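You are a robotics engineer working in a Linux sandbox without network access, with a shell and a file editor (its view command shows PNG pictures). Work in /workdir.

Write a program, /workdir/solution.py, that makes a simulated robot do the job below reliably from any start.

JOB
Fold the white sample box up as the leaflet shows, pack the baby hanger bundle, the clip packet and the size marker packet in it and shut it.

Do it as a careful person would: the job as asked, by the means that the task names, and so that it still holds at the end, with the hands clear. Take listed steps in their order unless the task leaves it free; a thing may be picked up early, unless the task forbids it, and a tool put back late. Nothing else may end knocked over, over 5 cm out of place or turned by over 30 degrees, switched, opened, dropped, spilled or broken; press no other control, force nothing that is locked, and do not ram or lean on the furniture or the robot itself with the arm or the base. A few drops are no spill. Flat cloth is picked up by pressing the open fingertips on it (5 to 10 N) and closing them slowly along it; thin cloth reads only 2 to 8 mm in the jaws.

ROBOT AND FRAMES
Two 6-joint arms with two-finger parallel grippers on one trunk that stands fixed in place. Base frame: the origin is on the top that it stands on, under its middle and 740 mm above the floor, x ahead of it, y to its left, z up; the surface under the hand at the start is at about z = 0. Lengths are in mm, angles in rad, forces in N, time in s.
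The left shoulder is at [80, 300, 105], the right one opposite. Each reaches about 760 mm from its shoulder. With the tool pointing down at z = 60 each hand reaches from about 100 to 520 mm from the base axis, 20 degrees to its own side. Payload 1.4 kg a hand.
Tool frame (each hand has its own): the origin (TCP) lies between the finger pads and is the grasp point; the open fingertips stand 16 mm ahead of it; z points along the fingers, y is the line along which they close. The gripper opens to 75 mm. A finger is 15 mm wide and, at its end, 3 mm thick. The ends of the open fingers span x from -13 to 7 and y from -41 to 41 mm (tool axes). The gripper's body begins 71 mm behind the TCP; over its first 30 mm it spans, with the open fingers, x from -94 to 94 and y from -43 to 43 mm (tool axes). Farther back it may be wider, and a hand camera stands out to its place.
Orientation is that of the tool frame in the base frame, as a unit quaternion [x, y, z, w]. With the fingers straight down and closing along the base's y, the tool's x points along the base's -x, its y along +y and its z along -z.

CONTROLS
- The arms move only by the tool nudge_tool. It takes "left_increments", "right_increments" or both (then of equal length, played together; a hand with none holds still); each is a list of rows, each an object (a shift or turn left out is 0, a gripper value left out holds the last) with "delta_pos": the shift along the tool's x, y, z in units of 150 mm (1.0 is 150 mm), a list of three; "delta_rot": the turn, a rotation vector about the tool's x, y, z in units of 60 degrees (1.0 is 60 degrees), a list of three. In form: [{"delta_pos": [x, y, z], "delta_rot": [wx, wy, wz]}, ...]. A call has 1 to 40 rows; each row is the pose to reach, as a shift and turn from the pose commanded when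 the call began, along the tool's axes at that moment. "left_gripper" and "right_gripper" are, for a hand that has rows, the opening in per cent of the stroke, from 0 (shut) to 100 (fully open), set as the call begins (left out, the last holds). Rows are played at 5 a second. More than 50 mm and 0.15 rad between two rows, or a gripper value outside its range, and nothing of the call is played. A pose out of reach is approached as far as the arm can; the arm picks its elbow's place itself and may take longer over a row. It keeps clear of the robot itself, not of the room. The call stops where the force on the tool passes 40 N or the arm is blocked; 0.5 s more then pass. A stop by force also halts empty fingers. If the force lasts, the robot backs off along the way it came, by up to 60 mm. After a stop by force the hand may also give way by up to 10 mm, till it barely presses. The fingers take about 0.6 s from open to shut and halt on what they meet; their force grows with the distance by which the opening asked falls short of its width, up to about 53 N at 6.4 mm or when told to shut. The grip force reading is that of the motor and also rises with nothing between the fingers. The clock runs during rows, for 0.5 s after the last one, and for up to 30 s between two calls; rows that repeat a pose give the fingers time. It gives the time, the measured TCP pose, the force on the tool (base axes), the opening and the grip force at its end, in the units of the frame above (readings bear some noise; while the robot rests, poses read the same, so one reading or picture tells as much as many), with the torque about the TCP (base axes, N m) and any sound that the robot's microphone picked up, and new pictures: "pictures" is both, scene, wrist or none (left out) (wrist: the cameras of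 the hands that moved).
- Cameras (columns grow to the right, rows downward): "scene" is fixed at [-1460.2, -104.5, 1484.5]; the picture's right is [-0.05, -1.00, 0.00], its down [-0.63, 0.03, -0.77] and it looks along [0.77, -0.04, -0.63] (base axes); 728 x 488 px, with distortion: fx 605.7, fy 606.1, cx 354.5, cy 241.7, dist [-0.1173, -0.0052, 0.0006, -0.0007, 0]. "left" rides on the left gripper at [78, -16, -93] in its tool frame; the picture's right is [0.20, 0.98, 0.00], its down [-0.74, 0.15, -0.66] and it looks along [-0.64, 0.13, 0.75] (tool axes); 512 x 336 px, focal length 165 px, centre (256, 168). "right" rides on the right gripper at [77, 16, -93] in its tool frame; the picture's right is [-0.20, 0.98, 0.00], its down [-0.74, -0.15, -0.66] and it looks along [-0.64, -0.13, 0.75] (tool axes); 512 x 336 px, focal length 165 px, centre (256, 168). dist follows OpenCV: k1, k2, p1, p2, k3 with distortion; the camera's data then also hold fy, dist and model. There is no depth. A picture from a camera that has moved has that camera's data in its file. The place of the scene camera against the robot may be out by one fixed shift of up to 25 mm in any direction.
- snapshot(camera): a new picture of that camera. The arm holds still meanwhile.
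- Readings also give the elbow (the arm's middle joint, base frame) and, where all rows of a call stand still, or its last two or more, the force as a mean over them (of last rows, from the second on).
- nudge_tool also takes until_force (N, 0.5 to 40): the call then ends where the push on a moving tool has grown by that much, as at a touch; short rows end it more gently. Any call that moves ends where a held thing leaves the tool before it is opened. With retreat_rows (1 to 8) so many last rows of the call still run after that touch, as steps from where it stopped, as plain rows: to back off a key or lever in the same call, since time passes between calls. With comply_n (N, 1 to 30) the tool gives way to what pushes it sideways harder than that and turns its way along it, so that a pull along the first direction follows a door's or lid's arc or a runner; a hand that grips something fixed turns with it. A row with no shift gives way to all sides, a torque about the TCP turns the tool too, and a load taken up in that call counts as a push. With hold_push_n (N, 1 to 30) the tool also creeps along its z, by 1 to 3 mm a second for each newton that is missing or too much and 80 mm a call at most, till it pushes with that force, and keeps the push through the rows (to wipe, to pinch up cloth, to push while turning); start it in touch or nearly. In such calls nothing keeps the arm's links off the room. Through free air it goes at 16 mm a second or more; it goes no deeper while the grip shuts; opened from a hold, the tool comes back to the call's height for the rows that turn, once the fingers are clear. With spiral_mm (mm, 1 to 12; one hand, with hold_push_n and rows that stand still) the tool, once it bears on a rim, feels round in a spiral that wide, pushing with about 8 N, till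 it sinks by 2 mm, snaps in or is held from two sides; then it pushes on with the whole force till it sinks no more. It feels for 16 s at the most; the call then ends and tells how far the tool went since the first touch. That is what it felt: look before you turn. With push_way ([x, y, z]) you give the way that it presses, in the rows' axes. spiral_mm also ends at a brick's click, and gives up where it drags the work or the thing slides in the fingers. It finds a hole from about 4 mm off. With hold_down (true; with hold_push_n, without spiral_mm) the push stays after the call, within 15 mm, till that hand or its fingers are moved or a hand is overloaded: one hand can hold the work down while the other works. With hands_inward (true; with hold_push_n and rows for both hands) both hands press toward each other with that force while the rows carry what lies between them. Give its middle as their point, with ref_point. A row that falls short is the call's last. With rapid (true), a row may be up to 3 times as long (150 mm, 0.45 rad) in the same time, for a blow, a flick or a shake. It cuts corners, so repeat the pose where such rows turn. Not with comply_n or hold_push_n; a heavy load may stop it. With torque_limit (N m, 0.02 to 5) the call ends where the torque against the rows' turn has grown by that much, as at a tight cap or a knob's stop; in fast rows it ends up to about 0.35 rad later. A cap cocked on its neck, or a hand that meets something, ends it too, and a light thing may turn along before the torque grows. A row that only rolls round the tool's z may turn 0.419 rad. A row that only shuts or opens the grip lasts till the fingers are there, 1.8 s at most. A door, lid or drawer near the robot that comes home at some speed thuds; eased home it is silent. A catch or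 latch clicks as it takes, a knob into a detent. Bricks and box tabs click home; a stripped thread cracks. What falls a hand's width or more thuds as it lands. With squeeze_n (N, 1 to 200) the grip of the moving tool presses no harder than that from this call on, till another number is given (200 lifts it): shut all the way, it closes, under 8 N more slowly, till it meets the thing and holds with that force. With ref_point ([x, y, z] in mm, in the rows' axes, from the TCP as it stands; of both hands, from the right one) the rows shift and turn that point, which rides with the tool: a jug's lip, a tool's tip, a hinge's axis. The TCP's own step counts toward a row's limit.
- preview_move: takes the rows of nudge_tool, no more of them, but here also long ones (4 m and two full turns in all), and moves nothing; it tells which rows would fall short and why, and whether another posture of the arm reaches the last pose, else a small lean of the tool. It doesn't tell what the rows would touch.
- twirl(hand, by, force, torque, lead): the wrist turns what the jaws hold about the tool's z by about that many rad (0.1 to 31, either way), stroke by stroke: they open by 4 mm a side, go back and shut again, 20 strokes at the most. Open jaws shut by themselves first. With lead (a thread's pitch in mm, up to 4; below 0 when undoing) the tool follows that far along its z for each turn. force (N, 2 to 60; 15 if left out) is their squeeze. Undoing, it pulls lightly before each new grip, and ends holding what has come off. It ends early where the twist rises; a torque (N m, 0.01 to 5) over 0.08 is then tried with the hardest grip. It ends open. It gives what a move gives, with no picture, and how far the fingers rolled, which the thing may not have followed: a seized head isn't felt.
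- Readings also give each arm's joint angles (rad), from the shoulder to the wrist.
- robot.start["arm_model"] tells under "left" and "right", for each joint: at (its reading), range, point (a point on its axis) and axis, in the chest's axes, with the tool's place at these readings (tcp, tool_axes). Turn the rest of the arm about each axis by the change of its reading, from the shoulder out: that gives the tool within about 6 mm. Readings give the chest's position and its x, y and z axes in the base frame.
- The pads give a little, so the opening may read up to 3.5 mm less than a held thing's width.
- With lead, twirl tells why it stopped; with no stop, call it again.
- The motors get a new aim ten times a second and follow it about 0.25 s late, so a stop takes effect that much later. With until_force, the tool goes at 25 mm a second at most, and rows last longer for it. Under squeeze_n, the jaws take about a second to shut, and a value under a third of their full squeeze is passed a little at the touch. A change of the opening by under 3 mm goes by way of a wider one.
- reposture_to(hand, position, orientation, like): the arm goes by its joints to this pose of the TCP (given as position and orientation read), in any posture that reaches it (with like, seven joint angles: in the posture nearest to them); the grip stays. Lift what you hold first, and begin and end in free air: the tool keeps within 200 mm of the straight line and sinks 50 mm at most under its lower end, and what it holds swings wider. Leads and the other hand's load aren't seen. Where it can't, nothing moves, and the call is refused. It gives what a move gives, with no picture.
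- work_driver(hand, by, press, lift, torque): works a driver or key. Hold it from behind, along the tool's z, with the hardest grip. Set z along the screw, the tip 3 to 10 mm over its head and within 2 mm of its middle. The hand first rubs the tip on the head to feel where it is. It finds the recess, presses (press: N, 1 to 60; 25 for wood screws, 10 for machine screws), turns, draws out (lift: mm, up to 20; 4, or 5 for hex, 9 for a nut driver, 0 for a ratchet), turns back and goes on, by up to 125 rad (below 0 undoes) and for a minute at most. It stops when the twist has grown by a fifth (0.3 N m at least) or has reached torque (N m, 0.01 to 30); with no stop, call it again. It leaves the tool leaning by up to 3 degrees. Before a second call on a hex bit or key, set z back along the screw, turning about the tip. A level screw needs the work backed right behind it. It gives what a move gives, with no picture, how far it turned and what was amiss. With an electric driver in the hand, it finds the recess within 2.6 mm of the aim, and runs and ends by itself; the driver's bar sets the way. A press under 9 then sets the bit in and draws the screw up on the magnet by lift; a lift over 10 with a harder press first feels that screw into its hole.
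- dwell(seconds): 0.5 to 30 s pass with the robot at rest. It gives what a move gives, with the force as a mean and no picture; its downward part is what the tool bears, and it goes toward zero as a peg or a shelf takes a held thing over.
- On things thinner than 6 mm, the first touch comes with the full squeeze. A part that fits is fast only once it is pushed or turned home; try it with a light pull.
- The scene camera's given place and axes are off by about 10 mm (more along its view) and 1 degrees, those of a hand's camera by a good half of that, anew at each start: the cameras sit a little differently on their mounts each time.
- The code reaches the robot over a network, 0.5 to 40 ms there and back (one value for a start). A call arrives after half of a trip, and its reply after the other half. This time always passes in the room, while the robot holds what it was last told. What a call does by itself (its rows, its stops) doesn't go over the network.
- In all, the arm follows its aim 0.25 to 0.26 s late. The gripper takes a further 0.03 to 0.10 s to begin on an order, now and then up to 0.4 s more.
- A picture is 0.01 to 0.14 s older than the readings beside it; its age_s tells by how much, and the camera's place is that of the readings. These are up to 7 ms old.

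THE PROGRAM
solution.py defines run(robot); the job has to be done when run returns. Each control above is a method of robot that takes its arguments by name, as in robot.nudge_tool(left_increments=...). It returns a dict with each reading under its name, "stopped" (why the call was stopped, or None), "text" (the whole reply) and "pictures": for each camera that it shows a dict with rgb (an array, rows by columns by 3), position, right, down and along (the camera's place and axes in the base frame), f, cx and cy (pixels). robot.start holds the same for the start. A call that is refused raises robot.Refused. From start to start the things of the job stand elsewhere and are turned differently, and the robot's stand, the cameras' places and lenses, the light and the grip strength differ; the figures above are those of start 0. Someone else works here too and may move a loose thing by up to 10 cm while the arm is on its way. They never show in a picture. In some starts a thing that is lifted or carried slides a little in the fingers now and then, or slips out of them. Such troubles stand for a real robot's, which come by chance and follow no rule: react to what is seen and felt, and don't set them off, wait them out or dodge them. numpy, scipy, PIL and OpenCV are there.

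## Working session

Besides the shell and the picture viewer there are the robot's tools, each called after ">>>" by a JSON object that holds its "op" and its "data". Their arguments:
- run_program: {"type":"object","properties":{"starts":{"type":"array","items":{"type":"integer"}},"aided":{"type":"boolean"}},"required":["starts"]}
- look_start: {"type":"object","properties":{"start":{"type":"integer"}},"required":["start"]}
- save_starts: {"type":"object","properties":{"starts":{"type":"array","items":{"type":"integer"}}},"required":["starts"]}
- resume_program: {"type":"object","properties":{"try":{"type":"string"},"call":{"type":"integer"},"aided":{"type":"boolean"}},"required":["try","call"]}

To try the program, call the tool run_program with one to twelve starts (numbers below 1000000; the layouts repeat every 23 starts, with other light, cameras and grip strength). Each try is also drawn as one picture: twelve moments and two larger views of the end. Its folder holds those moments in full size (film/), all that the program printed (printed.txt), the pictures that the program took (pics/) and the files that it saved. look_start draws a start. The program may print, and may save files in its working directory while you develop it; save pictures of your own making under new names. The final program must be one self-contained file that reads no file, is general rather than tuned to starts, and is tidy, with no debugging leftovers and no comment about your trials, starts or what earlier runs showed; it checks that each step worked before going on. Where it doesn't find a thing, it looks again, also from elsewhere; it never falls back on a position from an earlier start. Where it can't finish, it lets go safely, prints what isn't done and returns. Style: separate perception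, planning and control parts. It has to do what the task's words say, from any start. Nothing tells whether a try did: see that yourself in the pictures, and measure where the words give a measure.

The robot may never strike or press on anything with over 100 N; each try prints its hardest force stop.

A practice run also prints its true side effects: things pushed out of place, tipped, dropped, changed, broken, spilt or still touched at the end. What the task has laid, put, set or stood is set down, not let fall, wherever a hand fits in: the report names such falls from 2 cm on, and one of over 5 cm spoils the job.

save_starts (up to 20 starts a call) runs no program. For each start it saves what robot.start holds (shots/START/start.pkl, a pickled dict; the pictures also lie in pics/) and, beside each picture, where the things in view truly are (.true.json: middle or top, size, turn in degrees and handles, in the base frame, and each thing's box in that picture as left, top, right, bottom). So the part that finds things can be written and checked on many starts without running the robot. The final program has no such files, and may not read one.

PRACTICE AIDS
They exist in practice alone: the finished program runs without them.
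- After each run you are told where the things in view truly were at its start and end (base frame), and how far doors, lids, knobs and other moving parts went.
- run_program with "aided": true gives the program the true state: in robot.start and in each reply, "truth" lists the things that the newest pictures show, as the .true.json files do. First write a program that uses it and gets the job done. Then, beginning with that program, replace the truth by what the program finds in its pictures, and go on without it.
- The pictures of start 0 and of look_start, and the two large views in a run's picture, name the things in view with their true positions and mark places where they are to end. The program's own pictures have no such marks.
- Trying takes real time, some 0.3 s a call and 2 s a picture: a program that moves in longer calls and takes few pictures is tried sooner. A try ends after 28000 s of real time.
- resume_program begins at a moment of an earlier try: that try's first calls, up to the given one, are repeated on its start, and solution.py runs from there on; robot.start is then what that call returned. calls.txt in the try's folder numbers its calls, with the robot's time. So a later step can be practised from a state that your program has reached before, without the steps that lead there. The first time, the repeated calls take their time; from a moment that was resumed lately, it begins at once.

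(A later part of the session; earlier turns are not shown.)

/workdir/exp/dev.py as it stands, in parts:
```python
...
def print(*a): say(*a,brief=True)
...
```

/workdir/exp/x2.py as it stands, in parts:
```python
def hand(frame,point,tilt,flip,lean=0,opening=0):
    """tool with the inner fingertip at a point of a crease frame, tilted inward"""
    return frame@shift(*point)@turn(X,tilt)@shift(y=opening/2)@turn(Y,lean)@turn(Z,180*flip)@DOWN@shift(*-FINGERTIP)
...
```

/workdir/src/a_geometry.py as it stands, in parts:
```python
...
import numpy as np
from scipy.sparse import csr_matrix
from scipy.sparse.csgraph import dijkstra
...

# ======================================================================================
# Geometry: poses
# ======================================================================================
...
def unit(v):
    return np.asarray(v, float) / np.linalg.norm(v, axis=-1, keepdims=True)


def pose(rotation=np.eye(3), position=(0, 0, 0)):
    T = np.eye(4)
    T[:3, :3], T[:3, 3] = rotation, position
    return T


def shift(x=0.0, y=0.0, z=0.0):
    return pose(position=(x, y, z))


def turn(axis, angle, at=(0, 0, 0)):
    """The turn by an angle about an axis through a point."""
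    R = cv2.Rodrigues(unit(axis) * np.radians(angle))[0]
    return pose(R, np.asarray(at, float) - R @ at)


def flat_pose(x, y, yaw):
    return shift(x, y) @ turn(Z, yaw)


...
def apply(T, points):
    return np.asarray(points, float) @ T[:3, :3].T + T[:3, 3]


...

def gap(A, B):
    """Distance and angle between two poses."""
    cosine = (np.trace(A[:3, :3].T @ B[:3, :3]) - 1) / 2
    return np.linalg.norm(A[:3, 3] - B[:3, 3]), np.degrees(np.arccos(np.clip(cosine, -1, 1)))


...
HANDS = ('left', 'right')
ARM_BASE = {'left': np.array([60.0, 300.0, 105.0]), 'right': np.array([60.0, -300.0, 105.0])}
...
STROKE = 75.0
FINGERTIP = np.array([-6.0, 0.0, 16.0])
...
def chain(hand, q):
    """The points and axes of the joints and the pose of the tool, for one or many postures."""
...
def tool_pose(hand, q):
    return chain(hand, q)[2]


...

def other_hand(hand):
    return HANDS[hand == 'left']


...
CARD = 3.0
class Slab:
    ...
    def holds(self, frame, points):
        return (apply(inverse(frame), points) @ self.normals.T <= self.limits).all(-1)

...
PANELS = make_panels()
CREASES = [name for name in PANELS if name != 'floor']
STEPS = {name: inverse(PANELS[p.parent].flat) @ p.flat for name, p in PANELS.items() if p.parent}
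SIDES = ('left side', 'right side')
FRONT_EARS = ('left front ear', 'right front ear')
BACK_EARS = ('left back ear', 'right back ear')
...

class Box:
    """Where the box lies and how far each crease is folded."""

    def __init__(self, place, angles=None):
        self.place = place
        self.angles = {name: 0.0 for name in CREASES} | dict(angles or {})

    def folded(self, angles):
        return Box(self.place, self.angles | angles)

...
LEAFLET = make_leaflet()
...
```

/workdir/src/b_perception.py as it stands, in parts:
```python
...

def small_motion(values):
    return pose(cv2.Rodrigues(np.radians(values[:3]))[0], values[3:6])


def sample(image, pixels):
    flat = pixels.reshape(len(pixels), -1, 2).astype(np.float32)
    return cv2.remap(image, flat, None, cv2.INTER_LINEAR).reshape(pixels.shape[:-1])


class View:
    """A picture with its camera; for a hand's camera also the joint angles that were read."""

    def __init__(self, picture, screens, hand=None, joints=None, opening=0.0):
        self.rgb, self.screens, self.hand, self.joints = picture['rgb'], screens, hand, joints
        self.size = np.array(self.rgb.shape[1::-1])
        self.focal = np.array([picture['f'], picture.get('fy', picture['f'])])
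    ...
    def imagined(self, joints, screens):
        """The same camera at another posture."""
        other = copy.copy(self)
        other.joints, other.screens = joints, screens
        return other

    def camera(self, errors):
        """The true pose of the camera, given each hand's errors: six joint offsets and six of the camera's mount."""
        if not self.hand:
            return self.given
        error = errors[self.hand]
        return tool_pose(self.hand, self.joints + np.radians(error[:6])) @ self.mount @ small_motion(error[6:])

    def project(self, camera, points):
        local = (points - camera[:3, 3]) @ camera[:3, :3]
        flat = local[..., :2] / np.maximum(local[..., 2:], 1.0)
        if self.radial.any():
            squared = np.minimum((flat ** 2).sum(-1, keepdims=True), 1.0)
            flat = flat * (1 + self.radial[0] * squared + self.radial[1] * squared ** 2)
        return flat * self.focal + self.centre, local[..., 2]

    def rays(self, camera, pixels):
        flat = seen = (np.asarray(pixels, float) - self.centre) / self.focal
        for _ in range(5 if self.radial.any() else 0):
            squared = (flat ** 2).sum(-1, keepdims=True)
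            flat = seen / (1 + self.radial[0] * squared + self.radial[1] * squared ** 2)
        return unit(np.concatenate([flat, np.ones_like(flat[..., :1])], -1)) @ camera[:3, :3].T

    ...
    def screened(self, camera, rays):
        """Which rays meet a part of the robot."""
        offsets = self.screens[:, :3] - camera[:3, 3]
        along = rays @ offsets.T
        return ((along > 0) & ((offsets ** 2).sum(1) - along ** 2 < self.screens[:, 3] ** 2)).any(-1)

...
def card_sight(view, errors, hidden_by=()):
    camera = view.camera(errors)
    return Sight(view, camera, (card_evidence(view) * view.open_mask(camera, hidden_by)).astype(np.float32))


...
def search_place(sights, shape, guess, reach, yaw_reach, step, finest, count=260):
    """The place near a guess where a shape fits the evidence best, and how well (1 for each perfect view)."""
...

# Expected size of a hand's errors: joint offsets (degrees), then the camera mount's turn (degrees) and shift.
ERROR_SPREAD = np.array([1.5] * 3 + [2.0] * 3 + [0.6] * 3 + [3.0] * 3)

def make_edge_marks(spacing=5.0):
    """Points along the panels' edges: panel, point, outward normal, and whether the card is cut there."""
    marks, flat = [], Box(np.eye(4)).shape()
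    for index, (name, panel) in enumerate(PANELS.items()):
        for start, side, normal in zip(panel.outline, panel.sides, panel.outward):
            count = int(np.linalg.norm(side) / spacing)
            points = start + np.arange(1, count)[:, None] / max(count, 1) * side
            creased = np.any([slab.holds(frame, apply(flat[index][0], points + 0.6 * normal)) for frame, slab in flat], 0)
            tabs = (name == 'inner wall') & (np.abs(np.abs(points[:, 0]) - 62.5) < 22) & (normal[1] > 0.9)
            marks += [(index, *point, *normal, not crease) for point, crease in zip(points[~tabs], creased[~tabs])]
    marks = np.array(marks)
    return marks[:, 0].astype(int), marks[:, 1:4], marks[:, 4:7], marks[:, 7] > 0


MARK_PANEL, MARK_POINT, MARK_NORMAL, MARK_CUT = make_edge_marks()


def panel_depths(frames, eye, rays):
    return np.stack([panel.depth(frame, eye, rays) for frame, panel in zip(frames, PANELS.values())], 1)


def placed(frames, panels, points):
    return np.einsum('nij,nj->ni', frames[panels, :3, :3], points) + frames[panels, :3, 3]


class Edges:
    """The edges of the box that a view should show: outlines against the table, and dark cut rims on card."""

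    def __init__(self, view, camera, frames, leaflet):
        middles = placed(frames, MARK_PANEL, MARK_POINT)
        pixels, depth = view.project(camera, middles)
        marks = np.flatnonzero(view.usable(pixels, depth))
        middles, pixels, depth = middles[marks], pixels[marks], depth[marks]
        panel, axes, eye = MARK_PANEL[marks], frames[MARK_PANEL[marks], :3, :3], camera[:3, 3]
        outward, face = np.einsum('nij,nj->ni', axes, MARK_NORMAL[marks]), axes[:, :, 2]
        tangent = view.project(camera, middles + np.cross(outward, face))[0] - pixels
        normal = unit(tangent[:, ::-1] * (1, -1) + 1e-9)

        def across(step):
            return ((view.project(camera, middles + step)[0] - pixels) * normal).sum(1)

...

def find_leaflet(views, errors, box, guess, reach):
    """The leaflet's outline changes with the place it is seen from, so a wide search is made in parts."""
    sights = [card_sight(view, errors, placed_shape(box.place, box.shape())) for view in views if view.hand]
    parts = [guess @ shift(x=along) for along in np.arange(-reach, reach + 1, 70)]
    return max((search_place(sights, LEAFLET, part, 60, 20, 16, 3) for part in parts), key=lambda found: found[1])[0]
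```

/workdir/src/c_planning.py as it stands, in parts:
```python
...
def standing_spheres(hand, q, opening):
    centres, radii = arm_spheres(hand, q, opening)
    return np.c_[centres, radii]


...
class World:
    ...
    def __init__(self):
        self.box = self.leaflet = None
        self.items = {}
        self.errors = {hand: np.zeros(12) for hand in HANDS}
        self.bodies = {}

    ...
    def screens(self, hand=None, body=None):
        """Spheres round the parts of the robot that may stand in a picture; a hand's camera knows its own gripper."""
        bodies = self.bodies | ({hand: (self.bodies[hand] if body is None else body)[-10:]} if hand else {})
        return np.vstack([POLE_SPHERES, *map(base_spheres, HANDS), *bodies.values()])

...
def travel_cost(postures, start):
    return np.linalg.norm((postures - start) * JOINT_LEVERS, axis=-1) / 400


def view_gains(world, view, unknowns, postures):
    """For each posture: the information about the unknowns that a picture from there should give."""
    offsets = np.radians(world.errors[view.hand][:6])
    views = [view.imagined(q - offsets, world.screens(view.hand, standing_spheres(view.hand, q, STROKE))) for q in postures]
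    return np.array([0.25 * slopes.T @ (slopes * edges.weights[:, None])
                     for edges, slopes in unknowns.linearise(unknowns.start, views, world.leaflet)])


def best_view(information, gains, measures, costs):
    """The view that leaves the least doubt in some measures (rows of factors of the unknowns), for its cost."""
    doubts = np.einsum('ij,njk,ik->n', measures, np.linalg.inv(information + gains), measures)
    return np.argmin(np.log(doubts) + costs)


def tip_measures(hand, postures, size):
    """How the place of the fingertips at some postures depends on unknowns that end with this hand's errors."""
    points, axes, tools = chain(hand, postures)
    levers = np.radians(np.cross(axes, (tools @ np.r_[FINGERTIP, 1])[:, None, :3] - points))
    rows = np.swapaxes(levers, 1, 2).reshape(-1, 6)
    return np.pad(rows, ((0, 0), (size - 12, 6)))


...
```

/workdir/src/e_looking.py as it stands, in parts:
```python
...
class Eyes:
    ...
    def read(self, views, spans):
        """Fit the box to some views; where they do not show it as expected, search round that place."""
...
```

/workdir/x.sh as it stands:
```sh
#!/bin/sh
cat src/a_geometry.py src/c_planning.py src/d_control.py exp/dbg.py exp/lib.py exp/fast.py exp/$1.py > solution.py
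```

```bash
cd /workdir && grep -a "read \[" runs/057_start2/full.txt | awk '$1>=150 && $1<=475' | cut -c1-150 | sed 's/read \[[0-9, ]*\]//' | awk 'NR%2==0' | head -50; python3 - <<'E'
import re
for s in (2,8):
    t=open(f'/workdir/runs/057_start{s}/full.txt').read()
    print(sum(map(float,re.findall(r'cpu([\d.]+)',t))),t.count('read ['),t.splitlines()[-1])
E
```

```text
155     agree 0.71/156 doubt x0.6 y1.0 w0.2 ls1.2 err(-1.0 1.2 -0.6) ls37+11 rbe0-3 cpu1.4
159     agree 0.54/402 doubt x0.3 y0.5 w0.1 ls1.5 err(-1.6 -3.3 -0.7)  cpu7.0
163     agree 0.92/76 doubt x1.8 y1.6 w0.3 err(-3.0 1.3 0.2) ls37+6 cpu0.1
174     agree 0.86/188 doubt x0.3 y0.9 w0.1 ls0.7 err(0.9 0.1 -1.0)  cpu1.2
178     agree 0.56/480 doubt x0.4 y0.6 w0.1 ls0.7 err(-0.1 7.9 -0.6)  cpu8.8
182     agree 0.94/85 doubt x0.3 y4.0 w0.2 err(-3.3 1.8 -0.8) ls63-7 cpu0.1
194     agree 0.73/248 doubt x0.4 y0.4 w0.2 rs1.1 err(-2.3 -0.4 -1.6) ls63+10 rs6+5 cpu1.6
206     agree 0.84/101 doubt x1.4 y3.2 w0.4 rs4.5 err(-14.7 -3.8 -0.6) rs34-14 cpu0.7
210     agree 0.65/401 doubt x0.4 y0.6 w0.1 rs0.8 err(-1.5 -0.9 -0.7) rs34+11 rlw0+6 rfe0-3 rbe0-3 cpu2.1
222     agree 0.81/103 doubt x1.1 y3.7 w0.6 rs1.3 err(-13.5 -1.9 -1.1) rs68-5 rfe0-3 cpu0.7
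226     agree 0.60/369 doubt x0.4 y0.6 w0.1 rs0.6 err(-0.9 1.6 -1.4) ls63-3 lbe-1-4 rs68+3 cpu2.5
230     agree 0.62/647 doubt x0.3 y0.5 w0.1 rs0.5 err(-0.8 1.6 -1.4) ls63+5 lbe-1-7 rs68+4 cpu3.4
240     agree 0.83/57 doubt x5.8 y10.0 w0.9 ls5.9 err(-0.1 -1.4 -0.3) lfe-13+13 lbe-15+7 cpu0.6
244     agree 0.57/354 doubt x0.5 y0.7 w0.1 ls0.6 err(-1.8 5.9 -0.1) lfe-13+13 lbe-15+3 rfe0+8 cpu6.3
248     agree 0.56/616 doubt x0.5 y0.6 w0.1 ls0.5 err(-0.8 3.3 -0.5) lfe-13+13 rs67+3 cpu10.0
258     agree 0.97/114 doubt x0.4 y4.5 w0.5 rs11.2 err(-3.9 2.2 -0.6) rs87+53 rfe-15+16 rbe-16+16 cpu0.7
262     agree 0.61/481 doubt x0.4 y1.1 w0.1 rs0.5 err(-2.2 -4.3 -1.1) llw0-4 lbe-15+8 rfe-15+13 rbe-16+11 cpu2.6
266     agree 0.63/826 doubt x0.3 y0.7 w0.1 rs0.4 err(-2.7 -1.7 -1.0) ls85+6 llw0-5 lbe-15+3 rlw0+3 rfe-15+16 rbe-16+7 c
274     agree 0.88/89 doubt x1.5 y1.8 w0.6 err(1.8 -1.1 -0.5) lbe-15-5 cpu0.2
278     agree 0.55/120 doubt x0.4 y0.8 w0.2 err(-5.4 -0.3 -0.5) ls84+6 llw0+6 lfe-13-6 cpu0.9
291     agree 0.55/244 doubt x0.6 y1.4 w0.2 wt8.1 iw8.6 err(-8.7 8.1 -0.3) iw27+4 lbe-15-3 cpu4.3
295     agree 0.47/587 doubt x0.3 y0.5 w0.1 wt6.1 iw7.5 err(-2.4 -5.3 -0.6) wt-1-4 iw27+6 lfe-13-6 rfe-15-3 cpu8.6
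299     agree 0.79/163 doubt x0.3 y1.1 w0.2 err(-7.0 -1.5 -0.4) wt-1+3 llw0+6 lfe-13-8 cpu0.2
310     agree 0.67/388 doubt x0.4 y0.9 w0.1 wt7.7 iw7.0 err(-2.4 -4.0 -0.9) wt1+10 iw60-7 llw0-3 cpu2.0
314     agree 0.70/661 doubt x0.2 y0.8 w0.1 wt5.7 iw5.6 err(-4.4 -2.2 -0.9) iw60-3 ls84+3 cpu3.3
318     agree 0.96/70 doubt x1.7 y5.9 w0.4 err(-0.1 2.2 -0.6) wt1+6 iw60-8 ls84+3 llw0+3 cpu0.1
328     agree 0.66/280 doubt x0.6 y1.1 w0.2 wt6.9 iw6.4 err(-5.7 3.9 -0.2) wt1-5 iw60+5 rs87-13 rfe-15+5 cpu1.6
332     agree 0.54/572 doubt x0.4 y0.7 w0.1 wt4.8 iw4.9 err(-2.7 2.1 -0.6) iw60+4 llw0+14 rs87-7 cpu6.9
335     agree 0.87/137 doubt x0.6 y0.7 w0.2 lfe1.4 rfe12.0 err(-2.3 -1.4 -0.6) wt1-4 iw60-3 ls84+4 llw0+5 rs87+3 cpu0.7
339     agree 0.76/434 doubt x0.4 y0.6 w0.1 lfe1.2 rfe1.1 err(-2.0 -0.9 -0.6) wt1-4 iw60+9 llw0-3 rs87+3 rfe-15+3 cpu2.4
343     agree 0.72/781 doubt x0.3 y0.4 w0.1 lfe1.0 rfe0.9 err(-2.3 -0.7 -0.9) iw60+3 rs87+3 cpu4.0
355     agree 0.78/128 doubt x0.4 y3.5 w0.4 rfe1.5 err(-6.5 -1.6 0.2) iw60+3 lbe-15-6 rfe40-41 cpu0.8
359     agree 0.63/428 doubt x0.5 y1.0 w0.1 rfe2.0 err(-3.5 -1.1 -0.8) rlw0+5 rfe40-3 cpu2.3
363     agree 0.63/701 doubt x0.4 y0.8 w0.1 rfe1.6 err(-3.3 -3.1 -0.6) wt1+8 iw60-5 ls84+3 rlw0+7 cpu3.8
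368     agree 0.68/100 doubt x1.7 y2.3 w0.4 rfe2.7 err(2.4 0.4 -0.8) wt1+6 iw60-6 ls84+3 rfe40+5 rbe-16+7 cpu0.7
372     agree 0.72/383 doubt x0.5 y0.8 w0.1 rfe1.6 err(-2.5 -3.2 -0.5) wt1+9 iw60-3 lbe-15-3 rlw0+5 rfe40+3 cpu1.9
376     agree 0.64/609 doubt x0.5 y0.6 w0.1 rfe1.3 err(-2.5 -3.2 -0.6) wt1+8 lbe-15-4 rlw0+5 rfe40+5 cpu3.2
386     agree 0.81/115 doubt x1.3 y1.4 w0.4 rfe1.8 err(6.6 -2.5 -0.3) wt1+3 iw60-4 lbe-15-4 rs88-4 rfe84+3 cpu0.8
390     agree 0.50/440 doubt x0.4 y0.8 w0.1 rfe1.4 err(-2.9 -1.9 -0.8) iw60-5 llw0+3 rlw0+5 rfe84+3 cpu6.9
394     agree 0.60/787 doubt x0.3 y0.6 w0.1 rfe1.3 err(-2.0 -1.8 0.1) wt1+7 iw60-3 cpu4.5
403     agree 0.76/123 doubt x0.7 y3.1 w0.6 lfe1.8 err(1.4 -0.1 -1.2) wt1+7 iw60-3 lfe56-57 rs88-8 rfe84+3 rbe-15-7 cpu0.9
407     agree 0.58/347 doubt x0.4 y1.1 w0.1 lfe2.7 err(-1.3 -2.7 -0.3) wt1+12 llw0+4 lfe56+4 rfe84+4 cpu6.4
411     agree 0.62/590 doubt x0.3 y0.5 w0.1 lfe1.9 err(-1.1 -2.5 -0.0) wt1+11 llw0+4 rlw0-5 rfe84+4 cpu3.7
421     agree 0.90/82 doubt x1.2 y2.9 w0.3 lfe3.3 err(-5.9 1.1 0.0) wt1+7 iw59-5 lfe84+3 rlw0-5 rfe84+4 cpu0.9
425     agree 0.63/464 doubt x0.4 y1.2 w0.1 lfe1.8 err(-1.8 -1.5 0.1) wt1+14 llw0+5 lfe84+4 rs88+6 rlw0-5 rfe84+4 cpu2.6
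429     agree 0.62/718 doubt x0.4 y0.7 w0.1 lfe1.6 err(-2.7 -4.0 -0.2) wt1+14 iw59-5 llw0+6 lfe84+6 rfe84+6 cpu3.7
443     agree 0.74/89 doubt x1.9 y1.8 w0.5 fw6.6 iw9.5 err(3.9 4.3 0.7) fw27-7 wt1+13 iw60-5 llw0+6 rfe85+5 cpu0.9
447     agree 0.67/373 doubt x0.5 y0.8 w0.1 fw1.3 iw8.0 err(-2.5 -1.9 -0.6) fw27+4 wt1+11 iw60-12 ls85+3 lfe84+5 cpu2.8
451     agree 0.66/608 doubt x0.4 y0.5 w0.1 fw1.0 iw7.9 err(-1.5 -1.2 -0.3) wt1+12 iw60-11 rfe85-3 cpu3.6
466     agree 0.87/78 doubt x0.7 y2.4 w0.4 fw8.6 iw10.5 err(-2.3 -0.1 -0.7) wt2+7 iw61-3 cpu0.7
425.5 139 579 sim 1529 real 2538 cpu 625 mem 253
509.4 180 651 sim 1782 real 2913 cpu 756 mem 260
```

```bash
cd /workdir
python3 - <<'E'
s=open('src/a_geometry.py').read()
s=s.replace('''def gap(A, B):''','''def small_motion(values):
    return pose(cv2.Rodrigues(np.radians(values[:3]))[0], values[3:6])


def screws(axes, points):
    """Turns by one degree about axes through points, as rows: the turn and the motion of the origin."""
    return np.radians(np.concatenate([axes, np.cross(points, axes)], -1))


def frame_screws(T):
    """The six parts of a small motion of a frame, as such rows."""
    return np.vstack([screws(T[:3, :3].T, T[:3, 3]), np.c_[np.zeros((3, 3)), T[:3, :3].T]])


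def gap(A, B):''')
s=s.replace('''def other_hand(hand):''','''# A hand's errors are 18 numbers: the offsets of its joints (degrees), then a small motion of its camera on the mount
# and one of the arm's base.
USUAL_ERRORS = np.r_[np.zeros(12), 0.0, -0.65, 0.0, np.zeros(3)]
ERROR_SPREAD = np.array([0.8, 0.4, 0.4, 2.2, 2.2, 2.2, 0.5, 0.5, 0.5, 4, 4, 7, 0.25, 0.25, 0.01, 7, 7, 2])
WRIST_SAG = 0.011 * np.array([0, 0, 0, 1, 1, 0])


def joint_errors(hand, q, errors):
    """How far the joints stand beyond their readings: by their offsets, and as the wrist sags under the hand."""
    points, axes, _ = chain(hand, q)
    levers = (np.cross(Z, points[..., 5:, :] + 43 * axes[..., 5:, :] - points) * axes).sum(-1)
    return np.radians(errors[:6] + WRIST_SAG * levers)


def base_error(hand, errors):
    return shift(*ARM_BASE[hand]) @ small_motion(errors[12:]) @ shift(*-ARM_BASE[hand])


def other_hand(hand):''')
s=s.replace('''SIDES = ('left side', 'right side')''','''SIDES = ('left side', 'right side')''')
s=s.replace('''class Box:
    """Where the box lies''','''def hangs_on(name, crease):
    return name is not None and (name == crease or hangs_on(PANELS[name].parent, crease))


# For each crease, which panels turn with it.
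TURNS_WITH = {crease: np.array([hangs_on(name, crease) for name in PANELS]) for crease in PANELS}


class Box:
    """Where the box lies''')
open('src/a_geometry.py','w').write(s)

s=open('src/b_perception.py').read()
s=s.replace('''def small_motion(values):
    return pose(cv2.Rodrigues(np.radians(values[:3]))[0], values[3:6])


''','')
old=s[s.index("    def camera(self, errors):"):s.index("    def project(self")]
s=s.replace(old,'''    def camera(self, errors):
        """The true pose of the camera, given each hand's errors."""
        if not self.hand:
            return self.given
        error = errors[self.hand]
        tool = tool_pose(self.hand, self.joints + joint_errors(self.hand, self.joints, error))
        return base_error(self.hand, error) @ tool @ self.mount @ small_motion(error[6:12])

    def error_screws(self, camera):
        """How the camera moves with each of its hand's errors."""
        points, axes, _ = chain(self.hand, self.joints)
        return np.vstack([screws(axes, points), frame_screws(camera), frame_screws(shift(*ARM_BASE[self.hand]))])

    def slopes(self, camera, points, normals):
        """How far points move in the picture along given directions there, as factors of a screw's six numbers."""
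        local = (points - camera[:3, 3]) @ camera[:3, :3]
        across = normals * self.focal / local[:, 2:]
        gradient = np.c_[across, -(across * local[:, :2]).sum(1) / local[:, 2]] @ camera[:3, :3].T
        return np.c_[np.cross(points, gradient), gradient]

''')
head=s[:s.index("# Expected size of a hand's errors")]
tail='''def make_edge_marks(spacing=5.0):
    """Points along the panels' edges: panel, point, outward normal, and whether the card is cut there."""
    marks, flat = [], Box(np.eye(4)).shape()
    for index, (name, panel) in enumerate(PANELS.items()):
        for start, side, normal in zip(panel.outline, panel.sides, panel.outward):
            count = int(np.linalg.norm(side) / spacing)
            points = start + np.arange(1, count)[:, None] / max(count, 1) * side
            creased = np.any([slab.holds(frame, apply(flat[index][0], points + 0.6 * normal)) for frame, slab in flat], 0)
            tabs = (name == 'inner wall') & (np.abs(np.abs(points[:, 0]) - 62.5) < 22) & (normal[1] > 0.9)
            marks += [(index, *point, *normal, not crease) for point, crease in zip(points[~tabs], creased[~tabs])]
    marks = np.array(marks)
    return marks[:, 0].astype(int), marks[:, 1:4], marks[:, 4:7], marks[:, 7] > 0


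MARK_PANEL, MARK_POINT, MARK_NORMAL, MARK_CUT = make_edge_marks()
PANEL_PLANES = np.array([np.resize(np.c_[panel.normals, panel.limits], (8, 4)) for panel in PANELS.values()])
# A camera's pose is known no better than this, in degrees and mm, however well its hand's errors are.
POSE_SPREAD = np.array([0.12] * 3 + [0.7] * 3)
EDGE_WEIGHT = 1.0


def panel_depths(frames, eye, rays):
    """How far each ray goes till it meets each panel."""
    normals = PANEL_PLANES[..., :3] @ np.swapaxes(frames[:, :3, :3], 1, 2)
    gaps = (PANEL_PLANES[..., 3] - (normals * (eye - frames[:, None, :3, 3])).sum(-1)).astype(np.float32)
    slopes = normals.astype(np.float32) @ rays.T.astype(np.float32) + 1e-12
    reach = gaps[..., None] / slopes
    enter = np.where(slopes < 0, reach, 0).max(1)
    return np.where(enter < np.where(slopes < 0, np.inf, reach).min(1), enter, np.inf).T


class Edges:
    """The edges of the box that a view should show: outlines against the table, and dark cut rims on card."""

    def __init__(self, view, camera, frames, leaflet, crease='floor'):
        marks = np.flatnonzero(TURNS_WITH[crease][MARK_PANEL])
        middles = np.einsum('nij,nj->ni', frames[MARK_PANEL[marks], :3, :3], MARK_POINT[marks]) + frames[MARK_PANEL[marks], :3, 3]
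        pixels, depth = view.project(camera, middles)
        usable = view.usable(pixels, depth)
        marks, middles, pixels = marks[usable], middles[usable], pixels[usable]
        panel, axes, eye = MARK_PANEL[marks], frames[MARK_PANEL[marks], :3, :3], camera[:3, 3]
        outward, face = np.einsum('nij,nj->ni', axes, MARK_NORMAL[marks]), axes[:, :, 2]
        tangent = view.project(camera, middles + np.cross(outward, face))[0] - pixels
        normal = unit(tangent[:, ::-1] * (1, -1) + 1e-9)

        def across(step):
            return ((view.project(camera, middles + step)[0] - pixels) * normal).sum(1)

        normal *= np.where(across(outward) < 0, -1, 1)[:, None]
        half = across(face * CARD / 2)
        rim = np.abs(half)[:, None]
        rays = view.rays(camera, pixels)
        distance = np.linalg.norm(middles - eye, axis=1)
        front = panel_depths(frames, eye, rays)
        front[np.arange(len(marks)), panel] = np.inf
        behind = panel_depths(frames, eye, view.rays(camera, pixels + (rim + 3) * normal)).min(1)
        clear = (front.min(1) > distance - 4) & ~view.screened(camera, rays)
        outline = np.isinf(behind) & (across(20 * outward) + 2 * rim[:, 0] > 3)
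        if leaflet is not None:
            outline &= np.all([np.isinf(slab.depth(leaflet @ frame, eye, rays)) for frame, slab in LEAFLET], 0)
        cut = (np.isfinite(behind) & (behind > distance + 4) & MARK_CUT[marks] & (rim[:, 0] > 0.5)
               & ((outward * rays).sum(1) < -0.3))
        keep = clear & (outline | cut)
        self.view, self.panel, self.outline = view, panel[keep], outline[keep]
        self.pixels = (pixels + (rim * normal) * outline[:, None])[keep]
        self.normals, self.rim = normal[keep], rim[keep]
        self.slopes = view.slopes(camera, middles[keep], self.normals)
        # Points that crowd together in the picture tell no more than one.
        self.weights = np.minimum(np.linalg.norm(tangent, axis=1) * 2, 1)[keep] * np.where(self.outline, 1.0, 0.6)

    def profiles(self, reach):
        """Steps across each edge, how much the picture looks like the edge there, and where it is sharpest."""
        steps = np.arange(-reach, reach + 0.01, 0.25 if reach < 5 else 0.5)

        def along(image, offset):
            return sample(image, self.pixels[:, None] + (steps + offset)[..., None] * self.normals[:, None])

        card, blue = self.view.off_table, self.view.blue
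        inner, outer = along(card, -1.5), along(card, 1.5)
        contrast = (inner - outer) / (np.abs(inner) + np.abs(outer) + 14)
        slope = along(card, -0.75) - along(card, 0.75)
        dark = along(blue, -self.rim / 2) + along(blue, self.rim / 2)
        flank = 2 * np.minimum(along(blue, -self.rim - 2), along(blue, self.rim + 2))
        ridge = 2.5 * (flank - dark) / (flank + 20)
        outline = self.outline[:, None]
        return steps, np.where(outline, contrast, ridge), np.where(outline, slope, ridge)

    def match(self, reach):
        """Find each edge within a reach (pixels) of where it should be."""
        self.likeness, self.misses = np.zeros((2, len(self.panel)))
        if len(self.panel):
            steps, likeness, sharpness = self.profiles(reach + 1)
            best = (likeness * (1 - 0.3 * (steps / (reach + 1)) ** 2)).argmax(1)
            weights = np.where(np.abs(steps - steps[best][:, None]) <= 1.5, np.maximum(sharpness, 0), 0)
            weights = np.maximum(weights - 0.6 * weights.max(1, keepdims=True), 0) + 1e-9
            self.misses, self.likeness = weights @ steps / weights.sum(1), likeness.max(1)
        self.found = (self.likeness > 0.27) & (np.abs(self.misses) < reach + 0.5)
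        return self


FINGER_ENDS = np.array([(4.75, 39.3, 15.4), (4.75, -39.3, 15.4)])


def hand_prior(views):
    """What is known of a hand's errors from where its open fingers end in its pictures: values and information."""
    view, errors, information = views[0], USUAL_ERRORS.copy(), np.diag(ERROR_SPREAD ** -2.0)
    brightest = np.max([each.rgb.mean(-1, dtype=np.float32) for each in views], 0)
    steps, ends, pixels = np.arange(-26, 26, 0.25), [], []
    for end, guess in zip(FINGER_ENDS, view.project(view.mount, FINGER_ENDS)[0]):
        grid = guess + np.stack(np.meshgrid(steps, steps), -1)
        patch = sample(brightest, grid)
        finger, ground = np.percentile(patch, (2, 60))
        dark = patch < (finger + ground) / 2
        if ground > 2 * finger:
            labels = cv2.connectedComponents(dark.astype(np.uint8))[1]
            points = grid[labels == np.bincount(labels[dark]).argmax()]
            top = points[points[:, 1] < points[:, 1].min() + 3]
            if np.ptp(top[:, 0]) < 9:
                ends, pixels = ends + [end, end], pixels + list(top.mean(0))
    for _ in range(3 if ends else 0):
        camera, axes = view.mount @ small_motion(errors[6:12]), np.tile(np.eye(2), (len(ends) // 2, 1))
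        slopes = np.pad(-view.slopes(camera, np.array(ends), axes) @ frame_screws(camera).T, ((0, 0), (6, 6)))
        misses = pixels - (view.project(camera, np.array(ends))[0] * axes).sum(1)
        information = np.diag(ERROR_SPREAD ** -2.0) + 4 * slopes.T @ slopes
        errors += np.linalg.solve(information, 4 * slopes.T @ misses - (errors - USUAL_ERRORS) / ERROR_SPREAD ** 2)
    return errors, information


class Unknowns:
    """What a fit may change: the box's place, some creases and, given some views of a hand, that hand's errors."""

    def __init__(self, box, errors, creases=(), place_spread=30.0, hand_views=()):
        self.box, self.errors, self.creases = box, errors, list(creases)
        self.names = ['x', 'y', 'yaw'] + self.creases
        self.start = self.centre = np.r_[np.zeros(3), [box.angles[name] for name in creases]]
        spreads = [CREASE_SPREAD.get(name, 12.0) for name in creases]
        self.prior = np.diag(np.r_[place_spread * np.array([1, 1, 0.35]), spreads] ** -2.0)
        self.hand = hand_views[0].hand if hand_views else None
        if self.hand:
            values, information = hand_prior(hand_views)
            self.start, self.centre = np.r_[self.start, errors[self.hand]], np.r_[self.centre, values]
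            self.prior = block_diag(self.prior, information)

    def state(self, x):
        first = len(self.names)
        return (Box(self.box.place @ flat_pose(*x[:3]), self.box.angles | dict(zip(self.creases, x[3:first]))),
                self.errors | ({self.hand: x[first:]} if self.hand else {}))

    def linearise(self, x, views, leaflet, nudges):
        """For each view: its edges, and how they move across the picture with the unknowns and with the camera."""
        box, errors = self.state(x)
        frames = box.frames()
        hinges = frames[[list(PANELS).index(name) for name in self.creases]]
        motions = np.vstack([frame_screws(box.place)[[3, 4, 2]], screws(hinges[:, :3, 0], hinges[:, :3, 3])])
        moving = np.array([TURNS_WITH[name] for name in ['floor'] * 3 + self.creases]).T
        for view, nudge in zip(views, nudges):
            camera = view.camera(errors) @ small_motion(nudge)
            edges = Edges(view, camera, frames, leaflet)
            slopes = edges.slopes @ motions.T * moving[edges.panel]
            if self.hand:
                slopes = np.c_[slopes, -edges.slopes @ view.error_screws(camera).T]
            yield edges, slopes, -edges.slopes @ frame_screws(camera).T

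    def gain(self, view, leaflet):
        """The information about the unknowns that a view should give."""
        edges, slopes, own = next(self.linearise(self.start, [view], leaflet, np.zeros((1, 6))))
        weights = EDGE_WEIGHT * edges.weights[:, None]
        shared = own.T @ (slopes * weights)
        return slopes.T @ (slopes * weights) - shared.T @ np.linalg.solve(
            own.T @ (own * weights) + np.diag(POSE_SPREAD ** -2.0), shared)


CREASE_SPREAD = {'wall top': 2.0, 'lid': 2.0}


class Fit:
    """The unknowns fitted to the edges in some views, with the doubt in each and how well the pictures agree."""

    def __init__(self, unknowns, views, leaflet, reaches):
        size = len(unknowns.start)
        x, centre = (np.pad(each, (0, 6 * len(views))) for each in (unknowns.start, unknowns.centre))
        prior = block_diag(unknowns.prior, np.diag(np.tile(POSE_SPREAD, len(views)) ** -2.0))
        for reach in reaches:
            seen, slopes, own = zip(*unknowns.linearise(x[:size], views, leaflet, x[size:].reshape(-1, 6)))
            misses = np.concatenate([edges.match(reach).misses for edges in seen])
            counted = np.concatenate([edges.found * edges.weights for edges in seen])
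            slopes, step = np.c_[np.vstack(slopes), block_diag(*own)], np.zeros(len(x))
            for width in np.geomspace(reach / 1.5, max(reach / 5, 0.6), 6):
                weights = EDGE_WEIGHT * counted / (1 + ((slopes @ step - misses) / width) ** 2) ** 2 / max(1.0, width)
                information = slopes.T @ (slopes * weights[:, None]) + prior
                step = np.linalg.solve(information, slopes.T @ (misses * weights) - prior @ (x - centre))
            x = x + step
        covariance = np.linalg.inv(information)[:size, :size]
        self.creases, (self.box, self.errors) = unknowns.creases, unknowns.state(x[:size])
        self.information, self.doubt = np.linalg.inv(covariance), dict(zip(unknowns.names, np.sqrt(np.diag(covariance))))
        self.panel = np.concatenate([edges.panel for edges in seen])
        self.weights = np.concatenate([edges.weights for edges in seen])
        self.agrees = (counted > 0) & (np.abs(slopes @ step - misses) < 1.4)

    def agreement(self, crease='floor'):
        """The share of the expected edge points, of all panels that turn with a crease, that the pictures show."""
        weights = self.weights * TURNS_WITH[crease][self.panel]
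        return weights @ self.agrees / (weights.sum() + 3)


def scan_crease(views, errors, box, leaflet, name, span):
    """The angle, within a span of the expected one, at which a crease fits the pictures best."""
    changes = np.arange(-span, span + 0.1, 4.0)
    changes = changes[np.abs(box.angles[name] + changes - 45) < 75]
    cameras, scores = [view.camera(errors) for view in views], []
    for change in changes:
        frames = box.folded({name: box.angles[name] + change}).frames()
        seen = [Edges(view, camera, frames, leaflet, name).match(2.5) for view, camera in zip(views, cameras)]
        scores.append(sum(edges.weights @ (edges.found * (1 - (edges.misses / 5) ** 2) - 0.3) for edges in seen))
    return box.angles[name] + changes[np.argmax(scores - 1.5 * (changes / span) ** 2)]


def read_box(views, errors, box, leaflet, spans, place_spread=30.0):
    """Fit the box's place and its folded creases; spans tells for some creases how far off they may be."""
    unsure = np.any([TURNS_WITH[name] for name in spans] + [np.zeros(len(PANELS))], 0)
    rough = Fit(Unknowns(box, errors, spans, place_spread), views, leaflet, (14, 8, 4)).box
    for name in CREASES:
        if name in spans:
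            rough = rough.folded({name: box.angles[name]})
            rough = rough.folded({name: scan_crease(views, errors, rough, leaflet, name, spans[name])})
    creases = [name for name in CREASES if name in spans or abs(box.angles[name]) > 3
               or (name in FRONT_EARS + BACK_EARS and box.angles[PANELS[name].parent] > 45)]
    return Fit(Unknowns(rough, errors, creases, place_spread), views, leaflet, (5, 3, 2))


def find_blank(views, errors, guess):
    """Search widely for the flat box, either way round, and fit it with the errors of the hand that saw it."""
    sights, shape = [card_sight(view, errors) for view in views], Box(np.eye(4)).shape()
    places = [search_place(sights, shape, guess @ turn(Z, yaw), 300, 90, 25, 4)[0] for yaw in (45, 225)]
    return max((Fit(Unknowns(Box(place), errors, hand_views=views), views, None, (18, 12, 8, 5, 3)) for place in places),
               key=Fit.agreement)


'''.replace("    unsure = np.any([TURNS_WITH[name] for name in spans] + [np.zeros(len(PANELS))], 0)\n","")+s[s.index("def find_leaflet("):]
open('src/b_perception.py','w').write(head+tail)
s=open('src/a_geometry.py').read()
s=s.replace("from scipy.sparse import csr","from scipy.linalg import block_diag\nfrom scipy.sparse import csr")
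open('src/a_geometry.py','w').write(s)

s=open('src/c_planning.py').read()
s=s.replace("self.errors = {hand: np.zeros(12) for hand in HANDS}","self.errors = dict.fromkeys(HANDS, USUAL_ERRORS)")
old=s[s.index("def view_gains("):s.index("def best_view(")]
s=s.replace(old,'''def view_gains(world, view, unknowns, postures):
    """For each posture: the information about the unknowns that a picture from there should give."""
    readings = postures - joint_errors(view.hand, postures, world.errors[view.hand])
    return np.array([unknowns.gain(view.imagined(read, world.screens(view.hand, standing_spheres(view.hand, q, STROKE))),
                                   world.leaflet) for q, read in zip(postures, readings)])


def view_costs(postures, start, taken, travel_weight):
    """Far postures take time, and those near one already taken tell little that is new."""
    return travel_weight * travel_cost(postures, start) + sum(np.exp(-(travel_cost(postures, q) / 0.3) ** 2) for q in taken)


''')
old=s[s.index("def tip_measures("):s.index("# ======================================================================================\n# Planning: choosing among")]
s=s.replace(old,'''def tip_measures(view, postures, box):
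    """How the place of the fingertips on the box, at some postures, depends on its place and the hand's errors."""
    rows = []
    for q in postures:
        errors = view.imagined(q, None).error_screws(np.eye(4)) * (np.arange(18) // 6 != 1)[:, None]
        motions = np.vstack([-frame_screws(box.place)[[3, 4, 2]], errors])
        rows.append((np.cross(motions[:, :3], apply(tool_pose(view.hand, q), FINGERTIP)) + motions[:, 3:]).T)
    return np.vstack(rows)


''')
open('src/c_planning.py','w').write(s)
E
grep -n "errors" src/[c-g]_*.py | grep -v "world.errors, \|world.errors)" 
```

```text
src/c_planning.py:95:        self.errors = dict.fromkeys(HANDS, USUAL_ERRORS)
src/c_planning.py:239:    readings = postures - joint_errors(view.hand, postures, world.errors[view.hand])
src/c_planning.py:256:    """How the place of the fingertips on the box, at some postures, depends on its place and the hand's errors."""
src/c_planning.py:259:        errors = view.imagined(q, None).error_screws(np.eye(4)) * (np.arange(18) // 6 != 1)[:, None]
src/c_planning.py:260:        motions = np.vstack([-frame_screws(box.place)[[3, 4, 2]], errors])
src/c_planning.py:299:            commands = (q - np.radians(world.errors[self.hand][:6])
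src/d_control.py:89:        return np.radians(self.rig.world.errors[self.hand][:6])
src/e_looking.py:37:        world.box, world.errors = fit.box, fit.errors
src/e_looking.py:46:        """Look at the flat box with the last of these hands, from the postures that tell most about its errors."""
src/e_looking.py:53:            world.box, world.errors = fit.box, fit.errors
```

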